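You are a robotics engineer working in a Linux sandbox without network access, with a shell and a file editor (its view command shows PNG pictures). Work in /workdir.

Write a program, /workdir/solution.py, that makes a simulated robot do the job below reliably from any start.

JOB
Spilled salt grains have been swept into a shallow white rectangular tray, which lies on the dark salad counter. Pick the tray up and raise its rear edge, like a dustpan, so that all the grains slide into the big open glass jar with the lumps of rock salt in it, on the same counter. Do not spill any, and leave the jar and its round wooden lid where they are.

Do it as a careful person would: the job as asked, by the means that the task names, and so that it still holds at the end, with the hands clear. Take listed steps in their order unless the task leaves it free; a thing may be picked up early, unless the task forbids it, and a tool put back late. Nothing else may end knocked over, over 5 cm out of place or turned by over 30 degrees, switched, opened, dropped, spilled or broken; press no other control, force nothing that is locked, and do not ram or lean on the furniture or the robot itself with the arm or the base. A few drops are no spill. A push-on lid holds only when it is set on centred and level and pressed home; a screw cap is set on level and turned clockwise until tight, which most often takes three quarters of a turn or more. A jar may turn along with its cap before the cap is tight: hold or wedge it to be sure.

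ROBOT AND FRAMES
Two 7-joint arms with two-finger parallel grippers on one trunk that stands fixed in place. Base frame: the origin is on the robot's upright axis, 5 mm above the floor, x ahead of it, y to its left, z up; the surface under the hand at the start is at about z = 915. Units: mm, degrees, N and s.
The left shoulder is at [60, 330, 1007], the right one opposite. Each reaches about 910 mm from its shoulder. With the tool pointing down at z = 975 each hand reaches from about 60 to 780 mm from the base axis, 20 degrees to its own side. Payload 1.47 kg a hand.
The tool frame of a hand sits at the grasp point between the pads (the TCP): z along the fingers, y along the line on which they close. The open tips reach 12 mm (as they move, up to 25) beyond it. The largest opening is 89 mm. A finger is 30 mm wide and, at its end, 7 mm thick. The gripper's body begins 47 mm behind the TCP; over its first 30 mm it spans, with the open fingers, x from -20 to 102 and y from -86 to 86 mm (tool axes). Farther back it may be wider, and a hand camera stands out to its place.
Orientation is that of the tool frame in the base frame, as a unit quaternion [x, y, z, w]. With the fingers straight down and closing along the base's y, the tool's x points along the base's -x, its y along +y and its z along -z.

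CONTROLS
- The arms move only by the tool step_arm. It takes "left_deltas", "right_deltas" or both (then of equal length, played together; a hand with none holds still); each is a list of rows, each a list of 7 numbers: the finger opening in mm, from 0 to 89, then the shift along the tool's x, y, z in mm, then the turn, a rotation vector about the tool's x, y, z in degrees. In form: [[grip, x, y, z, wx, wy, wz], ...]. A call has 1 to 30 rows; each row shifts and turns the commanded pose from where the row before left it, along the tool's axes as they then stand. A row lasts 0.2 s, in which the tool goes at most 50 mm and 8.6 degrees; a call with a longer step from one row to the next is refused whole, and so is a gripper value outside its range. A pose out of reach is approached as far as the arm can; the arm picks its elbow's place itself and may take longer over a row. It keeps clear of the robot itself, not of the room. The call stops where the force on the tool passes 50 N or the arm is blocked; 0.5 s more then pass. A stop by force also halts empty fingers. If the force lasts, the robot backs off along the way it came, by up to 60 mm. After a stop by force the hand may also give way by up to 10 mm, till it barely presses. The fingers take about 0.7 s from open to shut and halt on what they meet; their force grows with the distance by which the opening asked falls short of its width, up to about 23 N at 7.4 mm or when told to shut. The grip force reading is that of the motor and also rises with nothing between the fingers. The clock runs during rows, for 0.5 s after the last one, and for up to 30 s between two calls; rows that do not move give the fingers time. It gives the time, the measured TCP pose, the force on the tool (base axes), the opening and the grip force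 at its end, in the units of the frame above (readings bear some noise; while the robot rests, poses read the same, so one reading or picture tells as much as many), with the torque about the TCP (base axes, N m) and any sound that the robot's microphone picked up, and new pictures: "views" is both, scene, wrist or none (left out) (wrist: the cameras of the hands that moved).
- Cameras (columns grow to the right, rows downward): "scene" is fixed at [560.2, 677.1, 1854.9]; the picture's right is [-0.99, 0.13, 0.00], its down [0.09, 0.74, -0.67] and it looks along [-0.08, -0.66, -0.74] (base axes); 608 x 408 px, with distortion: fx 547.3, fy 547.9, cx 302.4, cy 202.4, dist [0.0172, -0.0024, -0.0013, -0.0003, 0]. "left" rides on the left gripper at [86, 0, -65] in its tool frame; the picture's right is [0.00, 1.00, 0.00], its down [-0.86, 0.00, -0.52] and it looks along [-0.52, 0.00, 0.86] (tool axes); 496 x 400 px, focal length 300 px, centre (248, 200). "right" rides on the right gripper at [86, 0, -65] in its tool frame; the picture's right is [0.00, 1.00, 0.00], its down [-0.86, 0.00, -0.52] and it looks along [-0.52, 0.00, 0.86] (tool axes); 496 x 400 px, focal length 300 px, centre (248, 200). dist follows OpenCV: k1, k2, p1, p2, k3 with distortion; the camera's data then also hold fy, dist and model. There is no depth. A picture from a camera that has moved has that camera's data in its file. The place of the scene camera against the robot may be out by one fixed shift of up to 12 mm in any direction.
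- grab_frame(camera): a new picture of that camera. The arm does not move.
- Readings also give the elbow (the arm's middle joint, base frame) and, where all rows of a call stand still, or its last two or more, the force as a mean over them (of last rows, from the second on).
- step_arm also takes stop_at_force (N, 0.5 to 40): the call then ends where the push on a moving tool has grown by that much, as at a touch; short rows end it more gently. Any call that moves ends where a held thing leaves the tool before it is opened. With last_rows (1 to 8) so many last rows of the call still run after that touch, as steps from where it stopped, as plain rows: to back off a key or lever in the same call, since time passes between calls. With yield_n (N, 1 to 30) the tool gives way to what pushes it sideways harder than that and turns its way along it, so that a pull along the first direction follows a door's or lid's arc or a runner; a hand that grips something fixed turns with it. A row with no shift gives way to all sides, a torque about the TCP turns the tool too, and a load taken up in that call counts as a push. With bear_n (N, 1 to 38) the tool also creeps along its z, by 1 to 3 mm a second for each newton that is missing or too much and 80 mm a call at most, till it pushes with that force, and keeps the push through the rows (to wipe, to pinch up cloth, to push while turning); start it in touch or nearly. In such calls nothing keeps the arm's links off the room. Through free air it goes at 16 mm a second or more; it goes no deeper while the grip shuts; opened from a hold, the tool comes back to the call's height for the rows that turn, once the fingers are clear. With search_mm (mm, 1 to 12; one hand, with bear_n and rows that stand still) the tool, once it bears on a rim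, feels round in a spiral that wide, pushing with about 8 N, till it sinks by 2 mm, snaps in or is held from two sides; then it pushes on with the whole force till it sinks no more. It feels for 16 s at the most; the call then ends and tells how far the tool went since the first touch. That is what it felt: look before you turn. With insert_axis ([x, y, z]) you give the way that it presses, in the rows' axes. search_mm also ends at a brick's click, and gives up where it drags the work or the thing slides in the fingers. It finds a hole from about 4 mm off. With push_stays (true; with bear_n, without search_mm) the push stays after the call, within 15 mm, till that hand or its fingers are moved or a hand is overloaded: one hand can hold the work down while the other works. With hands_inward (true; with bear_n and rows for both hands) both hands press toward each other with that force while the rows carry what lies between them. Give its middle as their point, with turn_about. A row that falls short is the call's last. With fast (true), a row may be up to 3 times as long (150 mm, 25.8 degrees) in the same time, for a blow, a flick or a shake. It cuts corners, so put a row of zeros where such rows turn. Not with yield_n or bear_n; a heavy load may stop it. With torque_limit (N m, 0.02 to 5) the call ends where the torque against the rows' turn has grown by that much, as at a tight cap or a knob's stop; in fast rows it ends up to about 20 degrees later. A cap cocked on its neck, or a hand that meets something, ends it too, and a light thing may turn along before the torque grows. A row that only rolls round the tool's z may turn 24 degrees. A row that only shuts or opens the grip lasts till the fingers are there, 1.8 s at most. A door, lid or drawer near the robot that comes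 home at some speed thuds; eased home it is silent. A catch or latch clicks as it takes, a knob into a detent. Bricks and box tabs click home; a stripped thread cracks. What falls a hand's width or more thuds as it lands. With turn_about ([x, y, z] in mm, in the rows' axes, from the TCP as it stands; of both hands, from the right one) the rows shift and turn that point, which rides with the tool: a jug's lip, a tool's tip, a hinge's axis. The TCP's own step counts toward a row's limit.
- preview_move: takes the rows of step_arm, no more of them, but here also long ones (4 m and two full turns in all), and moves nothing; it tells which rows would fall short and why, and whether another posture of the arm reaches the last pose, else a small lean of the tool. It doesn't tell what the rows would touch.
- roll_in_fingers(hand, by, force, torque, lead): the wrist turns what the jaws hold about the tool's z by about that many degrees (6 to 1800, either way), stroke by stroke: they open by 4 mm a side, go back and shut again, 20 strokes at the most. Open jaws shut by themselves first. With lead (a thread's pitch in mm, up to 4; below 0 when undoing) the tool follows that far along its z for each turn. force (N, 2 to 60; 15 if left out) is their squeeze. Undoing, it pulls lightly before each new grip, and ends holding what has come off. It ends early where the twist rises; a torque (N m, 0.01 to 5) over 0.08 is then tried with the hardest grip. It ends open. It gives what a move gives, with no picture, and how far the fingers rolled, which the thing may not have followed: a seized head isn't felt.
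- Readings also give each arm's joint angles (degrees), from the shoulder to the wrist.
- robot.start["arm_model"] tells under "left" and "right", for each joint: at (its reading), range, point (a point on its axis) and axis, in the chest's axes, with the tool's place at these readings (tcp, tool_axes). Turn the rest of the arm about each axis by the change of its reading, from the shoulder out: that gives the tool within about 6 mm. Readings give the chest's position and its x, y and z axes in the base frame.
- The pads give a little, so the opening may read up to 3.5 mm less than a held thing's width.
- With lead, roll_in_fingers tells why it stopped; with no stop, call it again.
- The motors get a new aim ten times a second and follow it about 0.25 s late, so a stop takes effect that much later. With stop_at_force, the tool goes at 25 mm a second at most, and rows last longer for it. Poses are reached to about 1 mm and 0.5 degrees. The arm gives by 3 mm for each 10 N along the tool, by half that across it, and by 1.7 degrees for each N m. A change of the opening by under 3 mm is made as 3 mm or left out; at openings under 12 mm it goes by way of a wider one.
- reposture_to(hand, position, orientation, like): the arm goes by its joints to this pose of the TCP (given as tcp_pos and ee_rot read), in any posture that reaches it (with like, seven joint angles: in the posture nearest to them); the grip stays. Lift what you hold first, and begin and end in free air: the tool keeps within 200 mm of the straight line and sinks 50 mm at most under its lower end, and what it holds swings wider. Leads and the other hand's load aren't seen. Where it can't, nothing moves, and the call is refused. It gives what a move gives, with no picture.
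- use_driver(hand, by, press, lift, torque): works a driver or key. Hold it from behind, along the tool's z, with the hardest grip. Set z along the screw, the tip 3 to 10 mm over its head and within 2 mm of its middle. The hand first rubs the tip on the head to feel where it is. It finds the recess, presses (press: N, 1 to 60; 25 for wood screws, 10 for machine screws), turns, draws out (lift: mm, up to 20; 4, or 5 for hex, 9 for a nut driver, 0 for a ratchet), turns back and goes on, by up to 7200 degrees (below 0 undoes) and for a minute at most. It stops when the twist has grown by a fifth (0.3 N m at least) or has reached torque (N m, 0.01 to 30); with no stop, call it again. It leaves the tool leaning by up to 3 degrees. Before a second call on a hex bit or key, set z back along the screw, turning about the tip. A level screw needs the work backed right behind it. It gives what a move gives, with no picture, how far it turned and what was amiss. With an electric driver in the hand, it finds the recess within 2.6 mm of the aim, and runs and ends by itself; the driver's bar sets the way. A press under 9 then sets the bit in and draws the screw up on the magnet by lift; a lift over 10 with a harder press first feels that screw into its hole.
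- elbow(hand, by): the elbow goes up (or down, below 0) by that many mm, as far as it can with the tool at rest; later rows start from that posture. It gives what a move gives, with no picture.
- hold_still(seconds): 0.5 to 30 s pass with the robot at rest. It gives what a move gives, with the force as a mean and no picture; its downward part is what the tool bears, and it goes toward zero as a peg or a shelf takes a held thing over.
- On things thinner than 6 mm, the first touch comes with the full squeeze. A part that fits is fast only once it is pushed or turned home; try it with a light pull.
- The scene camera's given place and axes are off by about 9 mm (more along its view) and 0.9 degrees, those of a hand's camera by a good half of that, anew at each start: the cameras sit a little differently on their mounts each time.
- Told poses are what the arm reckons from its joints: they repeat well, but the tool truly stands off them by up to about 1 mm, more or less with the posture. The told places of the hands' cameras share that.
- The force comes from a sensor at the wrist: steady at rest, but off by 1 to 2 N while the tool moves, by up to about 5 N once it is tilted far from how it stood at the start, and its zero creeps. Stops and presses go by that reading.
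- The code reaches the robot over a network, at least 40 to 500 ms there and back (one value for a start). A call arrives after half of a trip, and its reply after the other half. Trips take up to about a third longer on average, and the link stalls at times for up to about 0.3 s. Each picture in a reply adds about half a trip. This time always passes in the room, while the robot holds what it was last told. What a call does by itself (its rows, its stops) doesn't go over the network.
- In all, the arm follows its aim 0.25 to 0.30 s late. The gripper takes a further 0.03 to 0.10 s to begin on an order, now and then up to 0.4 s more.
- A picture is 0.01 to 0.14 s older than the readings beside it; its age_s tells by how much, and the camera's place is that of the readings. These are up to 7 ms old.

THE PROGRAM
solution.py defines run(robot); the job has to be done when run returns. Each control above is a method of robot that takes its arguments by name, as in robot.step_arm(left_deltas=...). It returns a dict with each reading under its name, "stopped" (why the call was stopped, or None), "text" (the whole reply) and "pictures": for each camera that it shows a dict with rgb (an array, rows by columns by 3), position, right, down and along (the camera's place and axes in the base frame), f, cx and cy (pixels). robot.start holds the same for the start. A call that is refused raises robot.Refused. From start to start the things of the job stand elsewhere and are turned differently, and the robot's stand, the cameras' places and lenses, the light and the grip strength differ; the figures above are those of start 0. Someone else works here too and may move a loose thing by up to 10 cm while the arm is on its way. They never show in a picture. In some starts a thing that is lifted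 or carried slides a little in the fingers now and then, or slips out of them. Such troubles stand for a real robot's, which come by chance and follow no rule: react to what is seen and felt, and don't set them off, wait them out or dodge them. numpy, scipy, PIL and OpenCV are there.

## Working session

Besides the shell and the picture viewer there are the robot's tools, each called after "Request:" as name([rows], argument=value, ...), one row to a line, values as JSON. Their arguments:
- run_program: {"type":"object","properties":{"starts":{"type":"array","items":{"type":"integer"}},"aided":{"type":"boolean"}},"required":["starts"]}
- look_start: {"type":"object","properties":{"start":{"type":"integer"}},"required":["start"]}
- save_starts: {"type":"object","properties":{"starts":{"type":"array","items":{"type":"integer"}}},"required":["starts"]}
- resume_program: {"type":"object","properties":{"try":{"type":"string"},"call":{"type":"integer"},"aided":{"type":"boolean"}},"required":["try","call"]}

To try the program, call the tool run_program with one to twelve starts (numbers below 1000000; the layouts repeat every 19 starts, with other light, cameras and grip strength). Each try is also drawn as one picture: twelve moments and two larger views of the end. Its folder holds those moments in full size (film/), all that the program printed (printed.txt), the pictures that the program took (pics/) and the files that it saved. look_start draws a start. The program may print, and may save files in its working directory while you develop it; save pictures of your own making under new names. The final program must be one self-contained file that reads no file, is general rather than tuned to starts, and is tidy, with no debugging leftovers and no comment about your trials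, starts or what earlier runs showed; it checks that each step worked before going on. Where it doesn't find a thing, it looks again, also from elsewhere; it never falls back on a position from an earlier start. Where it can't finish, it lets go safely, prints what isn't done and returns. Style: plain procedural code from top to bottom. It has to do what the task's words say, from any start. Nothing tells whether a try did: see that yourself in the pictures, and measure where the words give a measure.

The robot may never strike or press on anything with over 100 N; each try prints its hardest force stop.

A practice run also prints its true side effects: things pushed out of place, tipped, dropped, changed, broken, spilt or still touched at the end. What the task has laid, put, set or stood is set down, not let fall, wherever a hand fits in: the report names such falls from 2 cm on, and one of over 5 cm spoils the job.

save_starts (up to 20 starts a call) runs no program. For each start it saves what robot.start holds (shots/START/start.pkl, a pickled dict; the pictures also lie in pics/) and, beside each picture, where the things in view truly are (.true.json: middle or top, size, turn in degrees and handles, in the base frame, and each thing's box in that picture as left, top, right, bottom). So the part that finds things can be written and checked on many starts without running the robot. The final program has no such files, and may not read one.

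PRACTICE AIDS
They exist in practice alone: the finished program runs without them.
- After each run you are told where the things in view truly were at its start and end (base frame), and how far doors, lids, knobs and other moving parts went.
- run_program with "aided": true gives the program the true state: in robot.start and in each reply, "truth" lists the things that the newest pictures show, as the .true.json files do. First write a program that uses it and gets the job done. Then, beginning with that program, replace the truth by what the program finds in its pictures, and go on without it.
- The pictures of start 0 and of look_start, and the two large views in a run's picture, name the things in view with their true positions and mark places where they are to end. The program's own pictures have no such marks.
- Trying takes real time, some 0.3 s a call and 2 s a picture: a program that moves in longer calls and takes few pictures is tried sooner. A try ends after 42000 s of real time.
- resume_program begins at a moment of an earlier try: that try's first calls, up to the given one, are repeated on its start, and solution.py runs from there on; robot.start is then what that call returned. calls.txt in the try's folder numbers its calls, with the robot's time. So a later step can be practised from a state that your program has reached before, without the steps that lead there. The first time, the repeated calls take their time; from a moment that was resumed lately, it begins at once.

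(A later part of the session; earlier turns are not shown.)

```bash
cd /workdir; cat > dev/kin.py <<'EOF'
import numpy as np, pickle
from scipy.spatial.transform import Rotation as Rot

def skew(a):
    return np.array([[0,-a[2],a[1]],[a[2],0,-a[0]],[-a[1],a[0],0]])
def make_arm(start, hand):
    m = start['arm_model'][hand]
    C = np.array(start['chest axes']).T; o = np.array(start['chest position'])
    ax = np.array(m['axis']) @ C.T; ax /= np.linalg.norm(ax,axis=1)[:,None]
    rng = np.radians(m['range'])
    return dict(at=np.radians(m['at']), lo=rng[:,0], hi=rng[:,1], point=np.array(m['point'])@C.T+o, axis=ax,
                K=[skew(a) for a in ax], tcp=C@np.array(m['tcp'])+o, R=Rot.from_matrix(C@np.array(m['tool_axes']).T).as_matrix())
def fk(arm, q):
    n=len(q); R=np.tile(np.eye(3),(n,1,1)); t=np.zeros((n,3)); pts=[];axs=[]
    for k in range(7):
        p=arm['point'][k]; K=arm['K'][k]
        pts.append(R@p+t); axs.append(R@arm['axis'][k])
        d=(q[:,k]-arm['at'][k])[:,None,None]
        R=R@(np.eye(3)+np.sin(d)*K+(1-np.cos(d))*(K@K))
        t=pts[-1]-R@p
    return R@arm['tcp']+t, R@arm['R'], np.stack(pts,1), np.stack(axs,1)
def jac(p,pts,axs):
    return np.concatenate([np.cross(axs,p[:,None]-pts)/1000,axs],2).transpose(0,2,1)
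if __name__=='__main__':
    np.set_printoptions(precision=1,suppress=True,linewidth=200)
    s=pickle.load(open('shots/1/start.pkl','rb')); arm=make_arm(s,'right')
    log=pickle.load(open('runs/004_start1/log.pkl','rb'))
    for q0,rows,q1,dt in log:
        if q1 is None: print(dt); continue
        q=np.radians([q0]); p,R,_,_=fk(arm,q); p=p[0];R=R[0]
        for row in rows:
            for k in range(4):
                pt=p+R@np.array(row[1:4])*(k+1)/4; Rt=R@Rot.from_rotvec(np.radians(row[4:])*(k+1)/4).as_matrix()
                for it in range(2):
                    pc,Rc,pts,axs=fk(arm,q); J=jac(pc,pts,axs)[0]
                    e=np.r_[(pt-pc[0])/1000,Rot.from_matrix(Rt@Rc[0].T).as_rotvec()]
                    q=q+np.linalg.pinv(J)@e
            p,R=pt,Rt
        print(np.array(q0),np.array(q1),np.degrees(q[0])-q1)
EOF
python3 dev/kin.py
```

```text
[  39.9    2.2    2.8   42.8   -0.1  135.1 -137.5] [ 30.2 -18.5  -0.5 103.6  26.9  62.7 -99. ] [ 0.4  0.1 -0.3 -0.2  0.1  0.2 -0. ]
right hand would fall short: row 10, 11, 12 (row 10: the arm is stretched; short by 12.0 mm and 5.0 degrees; no clear posture reaches the last pose from here; it does with the tool turned by [23.0, -12.0, 14.0] degrees about the base axes)
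[ 30.2 -18.5  -0.5 103.6  26.9  62.7 -99. ] [-13.7 -27.9  51.7 114.1 -28.1  42.5 -17. ] [-1.3 -0.8  0.8  0.2  1.5 -0.3 -1.3]
[-13.7 -27.9  51.7 114.1 -28.1  42.5 -17. ] [   8.9  -20.8   26.2   98.4  -21.2   75.9 -101.7] [-0.9 -0.2  0.8  0.1  0.1 -0.3  0.3]
[   8.9  -20.8   26.2   98.4  -21.2   75.9 -101.7] [  18.4   23.6   34.2   65.   -72.    75.8 -110.7] [-0.6 -0.3  0.4  0.5  0.1 -0.4  0.2]
[  18.4   23.6   34.2   65.   -72.    75.8 -110.7] [ -13.4  -10.5   12.4   88.7   30.1   80.5 -157.1] [-0.7  0.   0.6 -0.3 -0.   0.3  0.1]
[ -13.4  -10.5   12.4   88.7   30.1   80.5 -157.1] [ 11.5  19.4  69.9  66.3 -61.9 137.8 -96. ] [ 2.1 -1.7 -4.7  0.3  2.1 -1.6 -0.9]
[ 11.5  19.4  69.9  66.3 -61.9 137.8 -96. ] [ -41.6   -4.5   59.1   73.3   -4.4   80.9 -112.5] [-1.6  0.1  1.7 -0.2  0.2  0.   0.1]
[ -41.6   -4.5   59.1   73.3   -4.4   80.9 -112.5] [ -15.1  -46.1   42.6  121.8   41.5   34.  -124.1] [ 0.3 -0.1 -0.3  0.3 -0.3 -0.1 -0.2]
[ -15.1  -46.1   42.6  121.8   41.5   34.  -124.1] [-21.5 -17.7  17.3  85.8  37.2  99.7 -89.7] [-1.8 -0.5  1.   0.6  0.9  0.1 -0.6]
[-21.5 -17.7  17.3  85.8  37.2  99.7 -89.7] [-25.9  -6.6  20.   75.1  26.  108.2 -52.4] [-0.9  0.2  0.9 -0.3 -0.1  0.2  0.3]
[-25.9  -6.6  20.   75.1  26.  108.2 -52.4] [ -10.   -45.8   32.3  129.    74.7   29.3 -103.5] [ 3.5  1.5 -1.7  0.2 -2.4 -2.1  0.5]
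[ -10.   -45.8   32.3  129.    74.7   29.3 -103.5] [-18.1  13.6  62.6  61.3 -24.6  91.2 -89. ] [-0.3  0.1  0.4  0.1 -0.1  0.1  0.1]
right hand would fall short: row 5, 6, 7, 8, 9, 10, 11, 12 (row 5: the arm is stretched; short by 11.0 mm and 6.0 degrees; no clear posture reaches the last pose from here)
[-18.1  13.6  62.6  61.3 -24.6  91.2 -89. ] [-18.2   9.2  52.8  72.7 -57.   83.6 -30.7] [-1.5  0.2  2.   0.1 -0.5  0.6  0.4]
[-18.2   9.2  52.8  72.8 -56.9  83.6 -30.7] [-16.7  -1.8  53.6  98.8 -69.   79.9 -28.1] [-0.8 -0.2  0.8  0.2  0.  -0.2  0.1]
[-16.7  -1.8  53.6  98.8 -69.   79.9 -28.1] [  0.1 -23.8  24.6 102.5  17.1  73.6 -54.9] [ 1.1  0.2 -0.8 -0.1 -0.6 -0.1  0.3]
right hand would fall short: row 7, 8 (row 7: the arm is stretched; short by 25.0 mm and 5.0 degrees; no clear posture reaches the last pose from here; it does with the tool turned by [16.0, -20.0, 15.0] degrees about the base axes)
[  0.1 -23.8  24.6 102.5  17.1  73.6 -54.9] [  4.1  10.9  36.7  78.9 -54.6  84.1 -75.1] [-0.9  0.   0.9 -0.   0.2  0.  -0.2]
[  4.1  10.9  36.7  78.9 -54.6  84.1 -75.1] [ -7.9  10.8  32.4  65.  -19.3  92.9 -63. ] [-0.5 -0.1  0.8  0.3 -0.4 -0.1  0.5]
[ -7.9  10.8  32.4  65.  -19.3  92.9 -63. ] [ 43.5  38.5  28.3  18.7 -58.7 109.5 -32.6] [-1.3 -1.3  1.   2.5  0.1 -0.5  0.9]
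[ 43.5  38.5  28.3  18.7 -58.7 109.5 -32.6] [ 19.6 -39.   16.2 124.9 -32.3  67.  -61.3] [  50.5  123.1   -6.9 -203.3  -57.2   55.3  -56. ]
right hand would fall short: row 11 (row 11: the arm is stretched; short by 25.0 mm and 5.0 degrees; no clear posture reaches the last pose from here; it does with the tool turned by [27.0, -13.0, 5.0] degrees about the base axes)
[ 19.6 -39.   16.2 124.9 -32.3  67.  -61.3] [  3.4 -16.1  23.9 115.4 -29.7  38.3   4.1] [-0.4 -0.1  0.4  0.3 -0.3 -0.3  0.3]
[  3.4 -16.1  23.9 115.4 -29.7  38.3   4.1] [13.9 -7.4 16.6 98.8 12.9 50.9 -7.7] [-0.2 -0.2  0.1  0.1  0.2 -0.   0.1]
[13.9 -7.4 16.6 98.8 12.9 50.9 -7.7] [ 16.9  -7.7   6.3 112.5   8.7  17.4 -76.4] [-0.4  0.2  0.3 -0.3  0.4  0.1 -0.3]
[ 16.9  -7.7   6.3 112.5   8.7  17.4 -76.4] [  37.7  -42.9  -10.2  136.5    7.8   35.5 -143.2] [-0.8  0.2  0.6 -0.3  0.5  0.4 -0.5]
[  37.7  -42.9  -10.2  136.5    7.8   35.5 -143.2] [  29.3   14.4   21.6   64.8  -46.5   89.2 -115.4] [ 0.4 -0.1 -0.6  0.4  0.2 -0.4 -0. ]
right hand would fall short: row 7, 8, 9, 10, 11, 12 (row 7: the arm is stretched; short by 4.0 mm and 3.0 degrees; no clear posture reaches the last pose from here; it does with the tool turned by [18.0, -20.0, 14.0] degrees about the base axes)
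right hand would fall short: row 10 (row 10: the arm is stretched; short by 1.0 mm and 3.0 degrees; no clear posture reaches the last pose from here; it does with the tool turned by [11.0, -9.0, 4.0] degrees about the base axes)
[  29.3   14.4   21.6   64.8  -46.5   89.2 -115.4] [ 13.6  -9.   10.8 104.    4.4  39.2 -90.1] [ 0.2 -0.1 -0.1  0.1  0.1 -0.3  0.2]
right hand would fall short: row 5, 6, 7 (row 5: the arm is stretched; short by 16.0 mm and 4.0 degrees; no clear posture reaches the last pose from here)
[ 13.6  -9.   10.8 104.    4.4  39.2 -90.1] [  9.8  -9.8  34.8 103.5 -29.9  61.4 -31.3] [-0.3 -0.1  0.1  0.   0.4  0.1 -0.6]
[  9.8  -9.8  34.8 103.5 -29.9  61.4 -31.3] [  9.1  -7.1  19.6  75.  -11.3 110.7 -82.7] [-0.5  0.   0.4 -0.1 -0.1  0.1  0.3]
right hand would fall short: row 5, 6, 7, 8, 9, 10 (row 5: the arm is stretched; short by 27.0 mm and 5.0 degrees; no clear posture reaches the last pose from here)
[  9.1  -7.1  19.6  75.  -11.3 110.7 -82.7] [ 14.3 -20.   26.6 102.5  12.   57.1 -68.1] [ 1.9 -0.2 -1.5  0.7 -0.5 -0.8  0.1]
[ 14.3 -20.   26.6 102.5  12.   57.1 -68.1] [  20.8  -51.9    8.1  131.7  -14.6   48.1 -124.4] [ 0.   0.   0.1 -0.3 -0.   0.6  0.1]
[  20.8  -51.9    8.1  131.7  -14.6   48.1 -124.4] [  6.5 -47.7  18.3 131.5   8.5  45.8 -69.6] [-0.1 -0.1  0.1  0.2  0.1 -0.2  0. ]
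[  6.5 -47.7  18.3 131.5   8.5  45.8 -69.6] [  23.5  -44.2    3.5  127.1   -9.2   63.9 -129.5] [ 0.1  0.1 -0.2 -0.1  0.1  0.2 -0.2]
[  23.5  -44.2    3.5  127.1   -9.2   63.9 -129.5] [ 14.2  10.2  14.8  60.3  -3.1 102.  -65.8] [-0.2  0.1  0.4 -0.3 -0.1  0.1  0.2]
[ 14.2  10.2  14.8  60.3  -3.1 102.  -65.8] [  4.9 -50.3  21.1 140.3   7.6  38.4 -29.8] [ 1.1  0.3 -0.7  0.1 -1.5 -0.1  1. ]
[  4.9 -50.3  21.1 140.3   7.6  38.4 -29.8] [ -4.4 -20.1   8.9  91.1  16.   85.7  -8.8] [-0.5  0.1  0.4 -0.   0.2 -0.  -0.1]
[ -4.4 -20.1   8.9  91.1  16.   85.7  -8.8] [-33.  -43.1  60.7 123.4 -19.8  26.6  30.4] [ 0.6  0.4 -0.5  0.1 -1.2  0.1  0.3]
[-33.  -43.1  60.7 123.4 -19.8  26.6  30.4] [ 27.4 -41.7  -2.1 134.6  24.2  31.5  -2.8] [-0.6  0.   0.5  0.1  0.2 -0.1  0.1]
[ 27.4 -41.7  -2.1 134.6  24.2  31.5  -2.8] [ 35.1  21.1 -59.2  75.   65.1  99.1 -79.2] [-0.1  0.2  0.3 -0.1  0.4 -0.  -0.4]
[ 35.1  21.1 -59.2  75.   65.1  99.1 -79.2] [ 32.2 -44.7  -6.7 135.   17.   40.7  -5.9] [ 0.2  0.2 -0.3 -0.6  0.2  0.5  0.1]
[ 32.2 -44.7  -6.7 135.   17.   40.7  -5.9] [ 32.9  32.9  17.4  47.9 -56.5  97.4  13.3] [-0.  -0.6 -0.4  1.1  0.  -0.5  0.5]
[ 32.9  32.9  17.4  47.9 -56.5  97.4  13.3] [  9.5  -2.8  18.4 100.5  -9.4  42.6 -65.7] [-0.6  0.2  0.7 -0.3 -0.2  0.5  0.3]
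[  9.5  -2.8  18.4 100.5  -9.4  42.6 -65.7] [ 26.3  13.2  25.9  82.5 -64.6  84.  -80.7] [-0.2 -0.1  0.1  0.5 -0.3 -0.2  0.1]
[ 26.3  13.2  25.9  82.5 -64.6  84.  -80.7] [ 17.2   2.2  23.6  91.5 -34.8  53.1 -33.8] [-0.2 -0.   0.4 -0.2 -0.2 -0.1  0.2]
[ 17.2   2.2  23.6  91.5 -34.8  53.1 -33.8] [ 18.8 -18.6  18.2  99.3 -16.8  69.3 -62.8] [-0.1  0.3 -0.2 -0.4  0.3  0.5 -0.2]
right hand would fall short: row 8 (row 8: the arm is stretched; short by 27.0 mm and 5.0 degrees; no clear posture reaches the last pose from here; it does with the tool turned by [15.0, -7.0, 25.0] degrees about the base axes)
[ 18.8 -18.6  18.2  99.3 -16.8  69.3 -62.8] [  21.8   -5.9  -19.7   94.4   42.9   73.2 -107.8] [ 0.1 -0.1 -0.1  0.2  0.4 -0.2 -0.3]
[  21.8   -5.9  -19.7   94.4   42.9   73.2 -107.8] [  9.8 -17.1  12.6  97.2 -12.9  86.  -25.4] [ 0.1  0.1  0.2 -0.1 -0.5  0.1  0.2]
[  9.8 -17.1  12.6  97.2 -12.9  86.  -25.4] [ -9.9 -37.7  33.4 126.6 -58.7  51.5  27.7] [ 1.   0.2 -0.6  0.  -0.8  0.5  0.3]
[ -9.9 -37.7  33.4 126.6 -58.7  51.5  27.7] [ 10.7 -27.7  27.2 113.2 -48.2  62.3 -48. ] [-0.2  0.1 -0.  -0.2  0.2 -0.  -0.2]
[ 10.7 -27.7  27.2 113.2 -48.2  62.3 -48. ] [  55.   -24.2  -37.9  113.2    8.7   23.7 -105.4] [ 0.2 -0.3 -0.   0.3 -0.6 -0.3  0.4]
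[  55.   -24.2  -37.9  113.2    8.7   23.7 -105.4] [ 31.2 -30.1  -1.1 109.3 -14.8  72.  -65.8] [ 0.7  0.4 -0.6 -0.4 -0.1  0.3  0.3]
[ 31.2 -30.1  -1.1 109.3 -14.8  72.  -65.8] [ 37.4 -25.8  -1.4 122.5  23.2  37.2 -35.1] [ 0.6 -0.3 -0.5  0.3  0.1 -0.2 -0.4]
[ 37.4 -25.8  -1.4 122.5  23.2  37.2 -35.1] [ 14.9 -28.9  13.6 111.7   3.5  64.   12.3] [ 0.1  0.1 -0.  -0.1 -0.2  0.1  0.1]
```

```bash
cd /workdir; cat > dev/plan.py <<'EOF'
import itertools

import cv2
import numpy as np
from scipy.spatial.transform import Rotation as Rot

UP = np.array([0.0, 0.0, 1.0])
TRAY_HALF = np.array([110.0, 85.0])
TRAY_HEIGHT = 28.0
WALL_LEAN = np.radians(13.0)
JAR_RADIUS = 88.0
JAR_HEIGHT = 175.0
TIP = 24.5
FINGER_HALF = 15.0
BITE = 21.0
LIFT = 60.0
CARRY_TILT = 15.0
FULL_TILT = 120.0

HAND_BALLS = np.array([[0, 0, -260, 55], [0, 0, -190, 52], [0, 0, -130, 52], [0, 0, -90, 42], [86, 0, -75, 28],
                       [60, 0, -110, 35], [0, 45, -65, 28], [0, -45, -65, 28]], float)
TRAY_POINTS = np.array([[x * 114, y * 89, z] for x in np.linspace(-1, 1, 5) for y in np.linspace(-1, 1, 5)
                        for z in (0, -TRAY_HEIGHT) if max(abs(x), abs(y)) == 1 or (z < 0 and x == y == 0)])


def turn(axis, degrees):
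    return Rot.from_rotvec(np.radians(degrees)[..., None] * np.asarray(axis, float)).as_matrix()


def apply(R, v):
    return np.einsum('...ij,...j->...i', R, v)


def make_arm(start, hand):
    m = start['arm_model'][hand]
    C, origin = np.array(start['chest axes']).T, np.array(start['chest position'])
    axis = np.array(m['axis']) @ C.T
    axis /= np.linalg.norm(axis, axis=1)[:, None]
    limits = np.radians(m['range'])
    return dict(hand=hand, at=np.radians(m['at']), low=limits[:, 0], high=limits[:, 1], axis=axis,
                point=np.array(m['point']) @ C.T + origin, cross=np.cross(np.eye(3), axis[:, None]),
                tcp=C @ np.array(m['tcp']) + origin, R=Rot.from_matrix(C @ np.array(m['tool_axes']).T).as_matrix())


def forward(arm, q):
    R, shift, points, axes = np.tile(np.eye(3), (len(q), 1, 1)), np.zeros((len(q), 3)), [], []
    for k in range(7):
        points.append(R @ arm['point'][k] + shift)
        axes.append(R @ arm['axis'][k])
        angle, K = (q[:, k] - arm['at'][k])[:, None, None], arm['cross'][k]
        R = R @ (np.eye(3) + np.sin(angle) * K + (1 - np.cos(angle)) * (K @ K))
        shift = points[-1] - R @ arm['point'][k]
    return R @ arm['tcp'] + shift, R @ arm['R'], np.stack(points, 1), np.stack(axes, 1)


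def solve(arm, q, p, R, rounds):
    """Least joint motion from the postures q to the poses (p, R); also the miss in mm."""
    for k in range(rounds + 1):
        at, axes_now, points, axes = forward(arm, q)
        error = np.hstack([(p - at) / 300, Rot.from_matrix(R @ axes_now.transpose(0, 2, 1)).as_rotvec()])
        if k == rounds:
            return q, 300 * np.linalg.norm(error, axis=1), points, axes
        J = np.concatenate([np.cross(axes, at[:, None] - points) / 300, axes], 2)
        step = (J @ np.linalg.solve(J.transpose(0, 2, 1) @ J + 3e-4 * np.eye(6), error[..., None]))[..., 0]
        q = q + step / np.maximum(1, np.abs(step).max(1, keepdims=True) / 0.3)


def jar_gap(points, world):
    side = np.linalg.norm(points[..., :2] - world['jar'], axis=-1) - JAR_RADIUS
    return box_gap(side, points[..., 2] - world['counter'] - JAR_HEIGHT)


def box_gap(*outside):
    outside = np.stack(np.broadcast_arrays(*outside))
    return np.linalg.norm(np.maximum(outside, 0), axis=0) + np.minimum(outside.max(0), 0)


def side_gap(points, world):
    x, y, z = points[..., 0], np.abs(points[..., 1]), points[..., 2] - world['counter']
    return np.minimum(box_gap(200 - x, world['side'] - y, z - 190), box_gap(330 - x, 600 - y, z - 480))


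def room_gap(points, world):
    return np.minimum(np.minimum(jar_gap(points, world), side_gap(points, world)), points[..., 2] - world['counter'] - 30)


def hand_gap(p, R, world):
    balls = p[..., None, :] + apply(R[..., None, :, :], HAND_BALLS[:, :3])
    return np.minimum((room_gap(balls, world) - HAND_BALLS[:, 3]).min(-1), jar_gap(p, world) - 35)


def link_gap(points, axes, world):
    elbow, wrist = points[:, 3], points[:, 5]
    balls = [elbow + f * (wrist - elbow) + s * 70 * axes[:, 3] for f in (0, 0.3) for s in (-1, 1)]
    balls += [elbow + 0.65 * (wrist - elbow)] + [wrist + s * 45 * axes[:, 5] for s in (-1, 1)]
    return room_gap(np.stack(balls, 1), world).min(1) - 60


def stretch(arm, p, R):
    """The least distance from shoulder to wrist that the poses need."""
    v = p - 247 * R[..., 2] - arm['point'][0]
    along = (v * R[..., 2]).sum(-1)
    return np.hypot(along, np.sqrt(np.maximum((v * v).sum(-1) - along ** 2, 0)) - 76)


def ramp(value, good, bad):
    """0 on the good side, 1 at bad, and steeply more beyond."""
    x = np.maximum((value - good) / (bad - good), 0)
    return x ** 2 + 20 * np.maximum(x - 1, 0)


def posture_cost(arm, q, miss, points, axes, world):
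    room = np.degrees(np.minimum(q - arm['low'], arm['high'] - q).min(1))
    return (ramp(room, 30, 6) + ramp(np.degrees(q[:, 3]), 65, 35) + ramp(np.degrees(q[:, 3]), 135, 160)
            + ramp(link_gap(points, axes, world), 60, 0) + ramp(miss, 1, 4))


def follow(arm, q, p, R, world):
    """Track paths (path, step, ...) from the postures q; gives the last postures and the worst step's cost."""
    worst = np.zeros(len(q))
    for k in range(p.shape[1]):
        before = q
        q, miss, points, axes = solve(arm, q, p[:, k], R[:, k], 3)
        worst = np.maximum(worst, posture_cost(arm, q, miss, points, axes, world)
                           + ramp(np.degrees(np.abs(q - before).max(1)), 18, 40))
    return q, worst


def postures(arm, p, R, world):
    """An elbow-up posture for each pose, and its cost."""
    toward = p - 247 * R[..., 2] - arm['point'][0]
    best, cost = np.zeros((len(p), 7)), np.full(len(p), np.inf)
    for roll in (-120, 0, 120):
        q = np.tile(np.radians([0, 20, 0, 80, 0, 70, roll]), (len(p), 1))
        q[:, 0] = np.arctan2(toward[:, 1], toward[:, 0]) * np.sign(arm['axis'][0, 2])
        q, miss, points, axes = solve(arm, q, p, R, 25)
        q = (q + np.pi) % (2 * np.pi) - np.pi
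        c = posture_cost(arm, q, miss, points, axes, world) + 0.3 * q[:, 2] ** 2 + 0.05 * q[:, 4] ** 2
        best[c < cost], cost = q[c < cost], np.minimum(c, cost)
    return best, cost


def wall_grasps():
    """Pinches of the tray's walls, in the frame of the tray's rim."""
    grasps = []
    for out, place, slant, flip in itertools.product(([1, 0], [-1, 0], [0, 1], [0, -1]), (-0.5, 0, 0.5),
                                                     (-40, -20, 0, 20, 40), (1, -1)):
        out = np.append(out, 0.0)
        along = np.cross(UP, out)
        rise = np.cos(WALL_LEAN) * UP + np.sin(WALL_LEAN) * out
        a = np.radians(slant)
        z, y = -np.cos(a) * rise - np.sin(a) * along, flip * np.cross(along, rise)
        rim = out * (np.abs(out[:2]) @ TRAY_HALF - 2) + along * place * (np.abs(along[:2]) @ TRAY_HALF)
        tip = rim - rise * (BITE - FINGER_HALF * abs(np.sin(a)))
        grasps.append(dict(p=tip - TIP * z, R=np.stack([np.cross(y, z), y, z], 1), out=out, rim=rim, slant=slant, place=place,
                           cost=0.6 * abs(place) + 0.5 * (slant / 40) ** 2))
    return grasps


def pour_poses(world, corner, heading, tilts):
    """Poses of the tray, turned by heading, as it tips over that corner above the jar's mouth."""
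    lip = np.append(corner * (TRAY_HALF - 4), 0)
    down = np.append(corner, 0) / np.sqrt(2)
    Z = turn(UP, heading)[..., None, :, :]
    R = Z @ turn(np.cross(UP, down), tilts)
    height = np.interp(tilts, [15, 45, 75, 100], [50, 32, 12, 5])
    place = np.append(world['jar'], world['counter'] + JAR_HEIGHT) + height[:, None] * UP - 5 * (Z @ down)
    return place - R @ lip, R


def carry_poses(world, corner, swing, rise, steps):
    """Poses of the tray from its place on the counter to the start of the pour."""
    s = np.linspace(0, 1, steps + 1)
    start = np.append(world['tray'], world['counter'] + TRAY_HEIGHT + LIFT)
    end = pour_poses(world, corner, world['yaw'] + swing, np.array([CARRY_TILT]))[0]
    across = np.interp(s, [max(-rise, 0), 1], [0, 1])
    c = start + across[:, None] * (end - start)
    c[..., 2] = start[2] + np.minimum(s / abs(rise), 1) * (end[..., 2] - start[2])
    down = np.append(corner, 0) / np.sqrt(2)
    return c, turn(UP, world['yaw'] + swing[..., None] * s) @ turn(np.cross(UP, down), CARRY_TILT * s ** 2)


def tray_gap(c, R, world):
    points = c[..., None, :] + apply(R[..., None, :, :], TRAY_POINTS)
    return points


def make_plans(arms, world):
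    yaw = turn(UP, world['yaw'])
    centre = np.append(world['tray'], world['counter'] + TRAY_HEIGHT)
    swings = np.arange(-160.0, 161, 16)
    tilts = np.linspace(CARRY_TILT, FULL_TILT, 11)[1:]
    routes = []
    for corner, rise in itertools.product(([1, 1], [1, -1], [-1, 1], [-1, -1]), (-0.3, 0.3, 0.6)):
        corner = np.array(corner)
        c, R = carry_poses(world, corner, swings, rise, 12)
        points = tray_gap(c, R, world)
        gap = jar_gap(points, world).min((1, 2))
        c2, R2 = pour_poses(world, corner, world['yaw'] + swings, tilts)
        c, R = np.concatenate([c, c2], 1), np.concatenate([R, R2], 1)
        points = tray_gap(c, R, world)
        shoulder = np.hypot(points[..., 0] - 60, np.abs(points[..., 1]) - 330).min((1, 2))
        cost = (ramp(gap, 20, 10) + ramp(shoulder, 220, 130) + 0.3 * (swings / 120) ** 2 + 0.5 * (corner[0] != world['heap'])
                + ramp(side_gap(points, world).min((1, 2)), 20, -30))
        routes += [dict(corner=corner, rise=rise, swing=swings[k], c=c[k], R=R[k], cost=cost[k])
                   for k in np.flatnonzero(cost < 6)]
    if not routes:
        return []
    route_c, route_R, route_cost, corners = (np.array([r[key] for r in routes]) for key in ('c', 'R', 'cost', 'corner'))
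    grasps = wall_grasps()
    p = np.array([centre + yaw @ g['p'] for g in grasps])
    R = np.array([yaw @ g['R'] for g in grasps])
    plans = []
    for arm in arms:
        q, grasp_cost = postures(arm, p, R, world)
        grasp_cost += ramp(hand_gap(p, R, world), 40, 5)
        options = []
        for i in np.flatnonzero(grasp_cost < 5):
            g = grasps[i]
            path_p, path_R = route_c + route_R @ g['p'], route_R @ g['R']
            beside = corners @ g['out'][:2] > 0
            cost = route_cost + g['cost'] + ramp(hand_gap(path_p, path_R, world).min(1), 40, 5) + 100 * beside
            guess = cost + grasp_cost[i] + ramp(stretch(arm, path_p, path_R).max(1), 590, 642)
            options += [(guess[k], cost[k], i, k, path_p[k], path_R[k]) for k in np.argsort(guess)[:40] if guess[k] < 12]
        options = sorted(options, key=lambda o: o[0])[:1500]
        if options:
            _, cost, gi, ri, path_p, path_R = (np.array(column) for column in zip(*options))
            last, worst = follow(arm, q[gi], path_p, path_R, world)
            cost = cost + worst + grasp_cost[gi]
            plans += [dict(cost=cost[k], arm=arm, grasp=grasps[gi[k]], route=routes[ri[k]], q=q[gi[k]], last=last[k], parts=(worst[k], grasp_cost[gi[k]], routes[ri[k]]['cost']))
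                      for k in np.argsort(cost)[:20]]
    return sorted(plans, key=lambda plan: plan['cost'])
EOF
cat > dev/test_plan.py <<'EOF'
import sys,json,pickle,time; sys.path.insert(0,'dev')
from plan import *
np.set_printoptions(precision=1,suppress=True,linewidth=200)
for i in range(19):
    s=pickle.load(open(f'shots/{i}/start.pkl','rb'))
    t=json.load(open(f'shots/{i}/pics/000_scene.true.json'))['things']
    tray=[x for x in t if 'tray' in x['name']][0]; jar=[x for x in t if 'big salt' in x['name']][0]
    world=dict(tray=np.array(tray['centre'][:2]),yaw=tray['yaw'],counter=tray['foot_top_z'][0],jar=np.array(jar['centre'][:2]),heap=-1,side=430)
    t0=time.time()
    pl=make_plans([make_arm(s,h) for h in ('left','right')],world)
    if not pl: print(i,'none'); continue
    p=pl[0];g=p['grasp'];r=p['route']
    print(i,round(time.time()-t0,1),round(p['cost'],2),np.array(p['parts']),p['arm']['hand'],g['out'][:2],g['place'],g['slant'],r['corner'],r['rise'],r['swing'],np.degrees(p['q']).round(),np.degrees(p['last']).round())
EOF
OMP_NUM_THREADS=1 python3 dev/test_plan.py
```

```text
Traceback (most recent call last):
  File "/workdir/dev/test_plan.py", line 10, in <module>
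    pl=make_plans([make_arm(s,h) for h in ('left','right')],world)
  File "/workdir/dev/plan.py", line 196, in make_plans
    c, R = carry_poses(world, corner, swings, rise, 12)
           ~~~~~~~~~~~^^^^^^^^^^^^^^^^^^^^^^^^^^^^^^^^^
  File "/workdir/dev/plan.py", line 180, in carry_poses
    return c, turn(UP, world['yaw'] + swing[..., None] * s) @ turn(np.cross(UP, down), CARRY_TILT * s ** 2)
              ~~~~^^^^^^^^^^^^^^^^^^^^^^^^^^^^^^^^^^^^^^^^^
  File "/workdir/dev/plan.py", line 27, in turn
    return Rot.from_rotvec(np.radians(degrees)[..., None] * np.asarray(axis, float)).as_matrix()
           ~~~~~~~~~~~~~~~^^^^^^^^^^^^^^^^^^^^^^^^^^^^^^^^^^^^^^^^^^^^^^^^^^^^^^^^^^
  File "scipy/spatial/transform/_rotation.pyx", line 1280, in scipy.spatial.transform._rotation.Rotation.from_rotvec
ValueError: Expected `rot_vec` to have shape (3,) or (N, 3), got (21, 13, 3)
```

```bash
cd /workdir; python3 - <<'EOF'
s=open('dev/plan.py').read()
s=s.replace("""    return Rot.from_rotvec(np.radians(degrees)[..., None] * np.asarray(axis, float)).as_matrix()
""","""    K, angle = np.cross(np.eye(3), axis), np.radians(degrees)[..., None, None]
    return np.eye(3) + np.sin(angle) * K + (1 - np.cos(angle)) * (K @ K)
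""")
s=s.replace("K, angle = np.cross(np.eye(3), axis), np.radians(degrees)[..., None, None]","K, angle = np.cross(np.eye(3), axis), np.radians(np.asarray(degrees))[..., None, None]")
open('dev/plan.py','w').write(s)
EOF
OMP_NUM_THREADS=1 python3 dev/test_plan.py
```

```text
0 0.9 0.53 [0.  0.2 0. ] right [1. 0.] -0.5 0 [-1 -1] 0.6 32.0 [23. 40.  9. 68. -1. 61. 67.] [  57.   30.   45.   93. -114.  150.   51.]
1 0.3 1.83 [0.  0.5 0.5] right [-1.  0.] -0.5 -40 [1 1] 0.3 -16.0 [ 23.  44. -14.  74.  34.  25. -13.] [  47.    6.   45.  130. -124.  123.   51.]
2 0.6 0.36 [0.  0.2 0. ] left [ 0. -1.] 0 -20 [-1  1] 0.3 -16.0 [ 13.  26.   6.  94.  -1.  37. -40.] [ 38. -15. -13. 140. 128.  89. -77.]
3 0.3 1.11 [0.  0.2 0.5] right [0. 1.] -0.5 -20 [ 1 -1] 0.3 -32.0 [19. 36.  2. 77. 10. 45.  9.] [  70.   38.    8.   82. -115.  129.   46.]
4 0.5 0.54 [0.  0.3 0. ] left [1. 0.] 0 20 [-1  1] -0.3 -16.0 [  9.   2.  -6. 124. -14.  32.  63.] [  53.   35.   28.   84. -130.  138.   34.]
5 0.4 1.26 [0.1 0.2 0.9] left [0. 1.] 0 -20 [-1 -1] 0.3 16.0 [ 13.  29.  -6.  86. -14.  45.   8.] [  0.  22. -15.  82.  92. 135.  32.]
6 0.7 0.35 [0.  0.3 0. ] left [0. 1.] 0 0 [-1 -1] 0.3 -32.0 [ 17.  10. -16. 111.  15.  50.  38.] [ -2. -26.  74. 125. -75. 113.  60.]
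7 0.9 0.3 [0.1 0.1 0. ] left [0. 1.] 0 0 [-1 -1] 0.6 -48.0 [10. 24. -3. 92. 12. 54. 44.] [  82.   30.    6.   81. -105.  123.   53.]
8 1.3 0.9 [0.1 0.2 0.3] left [1. 0.] 0.5 20 [-1  1] 0.3 112.0 [ 33.  24.  -2.  92.  28.  62. -58.] [ 71.  53. -50.  68. -86.  85.  53.]
9 0.9 1.85 [0.  0.5 0.5] right [0. 1.] -0.5 -40 [ 1 -1] -0.3 32.0 [ 46.  -7.   0. 132. -41.  76. 146.] [  57.   57.  -56.   71. -101.   69.   65.]
10 0.8 1.67 [0.3 0.5 0. ] left [1. 0.] 0.5 40 [-1  1] -0.3 -16.0 [ 48.  -5.   3. 132. -54.  50. 124.] [  79.   53.  -64.   79. -111.   59.   81.]
11 0.4 0.59 [0.2 0.3 0. ] left [0. 1.] 0 20 [-1 -1] 0.3 16.0 [ 14.  32. -15.  82.  23.  46.  -1.] [ 82.  52. -33.  58. -95. 100.  43.]
12 1.1 0.28 [0.  0.2 0. ] right [1. 0.] 0 -20 [-1 -1] 0.6 0.0 [ 19.  19.  -3. 103.   4.  35.  27.] [  73.   37.   22.   79. -128.  131.   36.]
13 0.3 0.59 [0.  0.2 0. ] left [1. 0.] 0.5 20 [-1  1] 0.3 16.0 [11. 35.  1. 77.  9. 45. 13.] [  56.   28.   25.   95. -122.  131.   46.]
14 0.7 0.42 [0.  0.2 0.1] right [ 0. -1.] 0 -20 [-1  1] 0.6 80.0 [ 24.  29.  -6.  84. -23.  63. 119.] [  73.   36.    0.   79. -118.  110.   50.]
15 0.9 1.99 [0.1 0.5 0.6] right [-1.  0.] -0.5 -40 [1 1] -0.3 64.0 [ 66.  40. -11.  67. -25. 100. 149.] [  74.   49.  -58.   82. -113.   66.   76.]
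16 1.1 1.3 [0.2 0.5 0. ] right [1. 0.] 0 -40 [-1 -1] 0.3 -32.0 [ 47.   6.   4. 124. -60.  29. 107.] [ 63.  58. -63.  65. -98.  60.  65.]
17 0.7 2.67 [0.2 1.1 0.6] right [-1.  0.] -0.5 -40 [1 1] -0.3 32.0 [ 40. -31.  -1. 153. -45.  72. 137.] [ 64.  59. -64.  71. -95.  64.  63.]
18 1.1 1.11 [0.  0.2 0.5] left [-1.  0.] 0.5 20 [ 1 -1] -0.3 -32.0 [ 58. -11.  -2. 132. -28.  60. 134.] [ 82.  45. -51.  79. -90.  87.  56.]
```

```bash
cd /workdir; cat > dev/exp1.py <<'EOF'

import pickle
def pose(r, hand):
    return np.array(r[hand+'_tcp_pos'], float), Rot.from_quat(r[hand+'_ee_rot']).as_matrix()

def rows_along(p, R, path, grip, mm, deg):
    rows = []
    for p1, R1 in path:
        w = Rot.from_matrix(R.T @ R1).as_rotvec()
        n = int(max(1, np.ceil(np.linalg.norm(p1-p)/mm), np.ceil(np.degrees(np.linalg.norm(w))/deg)))
        for i in range(n):
            Ri = R @ Rot.from_rotvec(w*i/n).as_matrix()
            rows.append([float(v) for v in [grip, *(Ri.T @ (p1-p)/n), *np.degrees(w/n)]])
        p, R = p1, R1
    return rows

def go(robot, r, hand, path, grip, mm=30, deg=6, **kw):
    rows = rows_along(*pose(r, hand), path, grip, mm, deg)
    for k in range(0, len(rows), 30):
        r = robot.step_arm(**{hand+'_deltas': rows[k:k+30]}, **kw)
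        if r['stopped']:
            print('stopped', r['stopped']); break
    p, R = pose(r, hand)
    print('err', np.round(p-path[-1][0],1), np.round(np.degrees(Rot.from_matrix(R.T@path[-1][1]).magnitude()),2), r[hand+'_joint angles'], r[hand+'_wrist_force'], r[hand+'_grip_width'])
    return r

def thing(r, name):
    return [t for t in r['truth'] if name in t['name']][0]
CAM = np.array([86., 0, -65])
def look_pose(target, dist, az, el, flip=False):
    R = turn(UP, az) @ turn([0,1,0], el) @ (turn([1,0,0],180) if flip else np.eye(3)) @ turn([0,1,0],-58.8) @ np.diag([-1.,1,-1])
    along = R @ np.array([-0.518, 0, 0.855])
    return np.array(target) - dist*along - R @ CAM, R

def run(robot):
    r = robot.start
    tray = thing(r, 'tray'); jar = thing(r, 'big salt jar')
    world = dict(tray=np.array(tray['centre'][:2]), yaw=tray['yaw'], counter=tray['foot_top_z'][0], jar=np.array(jar['centre'][:2]), heap=-1, side=430)
    arms = {h: make_arm(r, h) for h in ('left', 'right')}
    plan = make_plans(arms.values(), world)[0]
    arm, g, route = plan['arm'], plan['grasp'], plan['route']
    hand = arm['hand']; other = 'left' if hand == 'right' else 'right'
    print(plan['cost'], hand, g, route['corner'], route['swing'])
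    sgn = 1 if other == 'left' else -1
    J = np.append(world['jar'], world['counter']+175)
    pics = []
    if CLOSE:
        for dist, el in ((250, 85), (260, 50), (300, 30)):
            az = np.degrees(np.arctan2(J[1]-sgn*330, J[0]-60))
            p, R = look_pose(J, dist, az, el, True)
            q, c = postures(arms[other], p[None], R[None], world)
            print(p, c)
            if c[0] < 5:
                r = robot.reposture_to(hand=other, position=list(p), orientation=list(Rot.from_matrix(R).as_quat()), like=list(np.degrees(q[0])))
                pics.append(robot.grab_frame(camera=other)['pictures'][other])
    p = np.array([230, sgn*400, 1300.])
    az = np.degrees(np.arctan2(J[1]-p[1], J[0]-p[0]))
    el = np.degrees(np.arctan2(p[2]+60-J[2], np.linalg.norm(J[:2]-p[:2])))
    R = look_pose(J, 300, az, el, True)[1]
    q, c = postures(arms[other], p[None], R[None], world)
    print('park', c)
    r = robot.reposture_to(hand=other, position=list(p), orientation=list(Rot.from_matrix(R).as_quat()), like=list(np.degrees(q[0])))
    Z = turn(UP, world['yaw']); centre = np.append(world['tray'], world['counter']+TRAY_HEIGHT)
    gp, gR = centre + Z @ g['p'], Z @ g['R']
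    near = gp - 60*gR[:, 2]
    hover = gp - 120*gR[:, 2] + 100*UP
    q = solve(arm, plan['q'][None], hover[None], gR[None], 12)[0]
    r = robot.reposture_to(hand=hand, position=list(hover), orientation=list(Rot.from_matrix(gR).as_quat()), like=list(np.degrees(q[0])))
    pics.append(robot.grab_frame(camera=hand)['pictures'][hand])
    r = go(robot, r, hand, [(near, gR)], 40, views='both')
    print(thing(r, 'tray'))
    r = go(robot, r, hand, [(gp, gR)], 40, mm=10, stop_at_force=6, views='wrist')
    r = robot.step_arm(**{hand+'_deltas': [[0, 0, 0, 0, 0, 0, 0]]*4})
    path = [(c + R @ g['p'], R @ g['R']) for c, R in zip(route['c'], route['R'])]
    r = go(robot, r, hand, path[:1], 0, mm=10, views='wrist')
    print(thing(r, 'tray'))
    r = go(robot, r, hand, path[1:13], 0, mm=20, deg=4, views='both')
    print(thing(r, 'tray'), route['c'][12], thing(r, 'big salt'))
    for t in range(20, 121, 10):
        c, R = pour_poses(world, route['corner'], np.array(world['yaw']+route['swing']), np.arange(max(15,t-10), t+1., 2.5))
        r = go(robot, r, hand, [(ci + Ri @ g['p'], Ri @ g['R']) for ci, Ri in zip(c[1:], R[1:])], 0, deg=1.5, views='both')
        pics.append(r['pictures'][hand]); pics.append(r['pictures']['scene'])
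        pics.append(robot.grab_frame(camera=other)['pictures'][other])
        print(t, [x for x in r['truth'] if 'tray' in x['name']], r[hand+'_moment'])
    r = go(robot, r, hand, path[::-1], 0, views='both')
    r = go(robot, r, hand, [(gp, gR)], 0, mm=10, stop_at_force=5)
    r = robot.step_arm(**{hand+'_deltas': [[40, 0, 0, 0, 0, 0, 0]]*3})
    r = go(robot, r, hand, [(near, gR), (hover, gR)], 40, views='both')
    pickle.dump(pics, open('pics.pkl', 'wb'))
CLOSE = True
EOF
cat dev/plan.py dev/exp1.py > solution.py
```

```text
(no output)
```

Request:
run_program(starts=[12], aided=true)

```text
start 12: the program ran to its end; ended at 71 s after 38 calls; force stops 0; side effects: none; picture: runs/005_start12/film.png
truly, at the start (base frame, mm): shallow salad tray middle [706.0, -34.0, 937.0], turned -101.0 degrees; big salt jar middle [443.0, 164.0, 1010.0], turned 176.0 degrees; rock salt lump middle [390.0, 168.0, 956.0], turned 176.0 degrees; rock salt lump middle [423.0, 115.0, 956.0], turned -134.0 degrees; rock salt lump middle [444.0, 165.0, 956.0], turned 66.0 degrees; rock salt lump middle [432.0, 215.0, 956.0], turned 16.0 degrees; rock salt lump middle [483.0, 129.0, 956.0], turned -84.0 degrees; rock salt lump middle [488.0, 191.0, 956.0], turned -34.0 degrees
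truly, at the end (base frame, mm): shallow salad tray middle [706.0, -35.0, 937.0], turned -101.0 degrees; big salt jar middle [443.0, 164.0, 1010.0], turned 176.0 degrees; wooden jar lid middle [394.0, -367.0, 944.0], turned 87.0 degrees; rock salt lump middle [483.0, 129.0, 956.0], turned -84.0 degrees; rock salt lump middle [423.0, 115.0, 956.0], turned -134.0 degrees; rock salt lump middle [444.0, 165.0, 956.0], turned 66.0 degrees; rock salt lump middle [488.0, 191.0, 956.0], turned -34.0 degrees; rock salt lump middle [432.0, 215.0, 956.0], turned 16.0 degrees; rock salt lump middle [390.0, 168.0, 956.0], turned 176.0 degrees
 [-0.24, 0.04, -0.08]
err [-0.3 -0.   0.4] 0.19 [40.8, 2.2, 28.1, 81.7, -60.6, 99.7, 61.9] [-0.7, 1.1, -1.5] 2.7
50 [{'name': 'shallow salad tray', 'centre': [486.0, 71.0, 1220.0], 'size': [220.0, 170.0, 28.0], 'yaw': -113.0, 'tilt': 50, 'foot_top_z': [1106.0, 1335.0]}] [-0.2, 0.05, -0.07]
err [ 0.   0.3 -1. ] 0.25 [46.4, 8.2, 31.0, 78.5, -72.6, 108.3, 60.9] [-1.0, 1.3, -1.3] 2.7
60 [{'name': 'shallow salad tray', 'centre': [476.0, 86.0, 1227.0], 'size': [220.0, 170.0, 28.0], 'yaw': -119.0, 'tilt': 60, 'foot_top_z': [1101.0, 1353.0]}] [-0.15, 0.09, -0.07]
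err [ 0.2  0.  -0. ] 0.43 [52.7, 14.0, 31.9, 75.9, -83.5, 115.6, 58.5] [-1.1, 1.3, -1.7] 2.7
70 [{'name': 'shallow salad tray', 'centre': [465.0, 103.0, 1234.0], 'size': [220.0, 170.0, 28.0], 'yaw': -126.0, 'tilt': 69, 'foot_top_z': [1100.0, 1367.0]}] [-0.14, 0.1, -0.08]
err [ 6.6 -9.7 -0.5] 3.06 [57.1, 18.0, 31.3, 75.1, -91.1, 119.7, 55.6] [-1.1, 1.8, -1.2] 2.7
80 [{'name': 'shallow salad tray', 'centre': [457.0, 114.0, 1236.0], 'size': [220.0, 170.0, 28.0], 'yaw': -132.0, 'tilt': 77, 'foot_top_z': [1098.0, 1373.0]}] [-0.08, 0.15, -0.13]
err [ 26.4 -39.2   0.6] 13.08 [57.1, 17.9, 31.3, 75.1, -91.1, 119.7, 55.6] [-1.2, 1.4, -1.1] 2.7
90 [{'name': 'shallow salad tray', 'centre': [457.0, 114.0, 1236.0], 'size': [220.0, 170.0, 28.0], 'yaw': -132.0, 'tilt': 76, 'foot_top_z': [1099.0, 1373.0]}] [-0.07, 0.16, -0.08]
err [ 46.3 -68.4   7.6] 23.05 [57.1, 18.0, 31.3, 75.1, -91.1, 119.8, 55.6] [-1.0, 1.5, -1.1] 2.7
100 [{'name': 'shallow salad tray', 'centre': [457.0, 114.0, 1236.0], 'size': [220.0, 170.0, 28.0], 'yaw': -132.0, 'tilt': 77, 'foot_top_z': [1098.0, 1373.0]}] [-0.08, 0.16, -0.13]
err [ 65.2 -96.6  18. ] 33.05 [57.1, 18.0, 31.3, 75.1, -91.1, 119.8, 55.6] [-0.8, 1.3, -0.9] 2.7
110 [{'name': 'shallow salad tray', 'centre': [457.0, 114.0, 1236.0], 'size': [220.0, 170.0, 28.0], 'yaw': -132.0, 'tilt': 77, 'foot_top_z': [1098.0, 1373.0]}] [-0.08, 0.18, -0.15]
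err [  82.9 -122.9   34.1] 43.05 [57.1, 18.0, 31.3, 75.1, -91.1, 119.8, 55.6] [-0.7, 1.4, -1.1] 2.7
120 [{'name': 'shallow salad tray', 'centre': [457.0, 114.0, 1236.0], 'size': [220.0, 170.0, 28.0], 'yaw': -132.0, 'tilt': 77, 'foot_top_z': [1098.0, 1373.0]}] [-0.08, 0.16, -0.13]
err [-77.4  79.4 357.8] 66.77 [32.4, 16.4, 23.1, 61.9, -79.8, 88.8, 41.7] [-1.0, 1.5, -1.2] 2.7
err [-1.7 -0.6  0.3] 0.26 [-4.6, 20.1, 23.8, 103.0, -11.1, 35.2, 37.4] [-0.9, 0.4, 1.5] 2.7
err [ 1.1 -0.3  0.1] 0.53 [-7.0, 7.6, 25.4, 83.8, -1.9, 66.0, 31.5] [-0.5, 0.5, -0.3] 39.9
```

```bash
cd /workdir; cat runs/005_start12/printed.txt | cut -c1-260 | head -24; ls runs/005_start12/pics/*.png | xargs -n1 basename | tr '\n' ' '
```

```text
0.2778033795931897 right {'p': array([109.60902346,  -8.37949351,   6.96944629]), 'R': array([[ 0.07693779,  0.97437006, -0.21138485],
       [ 0.93969262,  0.        ,  0.34202014],
       [ 0.33325419, -0.22495105, -0.91560836]]), 'out': array([1., 0., 0.]), 'rim': array([108.,   0.,   0.]), 'slant': -20, 'place': 0, 'cost': 0.125} [-1 -1] 0.0
[ 394.60064329  184.97726688 1243.72669297] [1.60267782e-09]
[ 320.7670893   216.97823283 1194.77527984] [6.97471721]
[ 265.99867588  240.7159786  1163.37430603] [87.18414831]
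park [0.08422502]
err [-0.1  0.5  0.2] 0.17 [21.3, 11.5, -5.1, 103.7, 3.9, 41.1, 27.4] [-0.7, 0.3, 0.4] 39.9
{'name': 'shallow salad tray', 'centre': [706.0, -34.0, 937.0], 'size': [220.0, 170.0, 28.0], 'yaw': -101.0, 'tilt': 0, 'foot_top_z': [923.0, 951.0]}
err [-1.1 -0.2  0. ] 0.17 [20.9, 18.7, -4.5, 103.1, 5.1, 34.6, 26.6] [-0.4, 0.1, 0.5] 39.9
err [ 0.5 -0.5 -0.3] 0.18 [20.6, 16.2, -4.6, 96.4, 4.4, 44.0, 27.2] [-0.9, 0.5, -1.4] 3.3
{'name': 'shallow salad tray', 'centre': [709.0, -35.0, 996.0], 'size': [220.0, 170.0, 28.0], 'yaw': -101.0, 'tilt': 0, 'foot_top_z': [982.0, 1011.0]}
err [0.7 1.5 0.4] 0.15 [32.3, -11.5, 9.6, 99.0, -21.4, 72.0, 55.5] [-0.6, 0.5, -1.5] 2.7
{'name': 'shallow salad tray', 'centre': [508.0, 43.0, 1169.0], 'size': [220.0, 170.0, 28.0], 'yaw': -102.0, 'tilt': 15, 'foot_top_z': [1120.0, 1218.0]} [ 502.56251733   44.08210781 1182.22337525] {'name': 'big salt jar', 'centre': [443.0, 164.0, 1010.0], 'siz
err [-0.3  0.1 -0.2] 0.24 [32.6, -10.5, 12.4, 96.5, -26.7, 75.5, 57.1] [-0.4, 0.4, -1.6] 2.7
20 [{'name': 'shallow salad tray', 'centre': [505.0, 43.0, 1177.0], 'size': [220.0, 170.0, 28.0], 'yaw': -103.0, 'tilt': 20, 'foot_top_z': [1116.0, 1237.0]}] [-0.23, 0.02, -0.03]
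err [-0.   0.7 -0.1] 0.19 [34.0, -7.2, 17.9, 91.0, -37.5, 82.8, 59.7] [-0.2, 0.8, -1.3] 2.7
30 [{'name': 'shallow salad tray', 'centre': [501.0, 50.0, 1193.0], 'size': [220.0, 170.0, 28.0], 'yaw': -106.0, 'tilt': 30, 'foot_top_z': [1112.0, 1274.0]}] [-0.24, 0.07, -0.06]
err [ 0.  -0.2 -0.1] 0.24 [36.6, -3.2, 23.3, 86.2, -48.4, 90.7, 61.1] [-0.5, 1.1, -1.6] 2.7
40 [{'name': 'shallow salad tray', 'centre': [494.0, 59.0, 1207.0], 'size': [220.0, 170.0, 28.0], 'yaw': -109.0, 'tilt': 40, 'foot_top_z': [1108.0, 1306.0]}] [-0.24, 0.04, -0.08]
err [-0.3 -0.   0.4] 0.19 [40.8, 2.2, 28.1, 81.7, -60.6, 99.7, 61.9] [-0.7, 1.1, -1.5] 2.7
50 [{'name': 'shallow salad tray', 'centre': [486.0, 71.0, 1220.0], 'size': [220.0, 170.0, 28.0], 'yaw': -113.0, 'tilt': 50, 'foot_top_z': [1106.0, 1335.0]}] [-0.2, 0.05, -0.07]
err [ 0.   0.3 -1. ] 0.25 [46.4, 8.2, 31.0, 78.5, -72.6, 108.3, 60.9] [-1.0, 1.3, -1.3] 2.7
60 [{'name': 'shallow salad tray', 'centre': [476.0, 86.0, 1227.0], 'size': [220.0, 170.0, 28.0], 'yaw': -119.0, 'tilt': 60, 'foot_top_z': [1101.0, 1353.0]}] [-0.15, 0.09, -0.07]
000_left.png 000_right.png 000_scene.png 002_left.png 006_right.png 007_right.png 007_scene.png 008_right.png 010_right.png 012_right.png 012_scene.png 013_right.png 013_scene.png 014_left.png 015_right.png 015_scene.png 016_left.png 017_right.png 017_scene.png 018_left.png 019_right.png 019_scene.png 020_left.png 021_right.png 021_scene.png 022_left.png 023_right.png 023_scene.png 024_left.png 025_right.png 025_scene.png 026_left.png 027_right.png 027_scene.png 028_left.png 029_right.png 029_scene.png 030_left.png 031_right.png 031_scene.png 032_left.png 033_right.png 033_scene.png 034_left.png 035_right.png 035_scene.png 036_right.png 036_scene.png 042_right.png 042_scene.png 
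```

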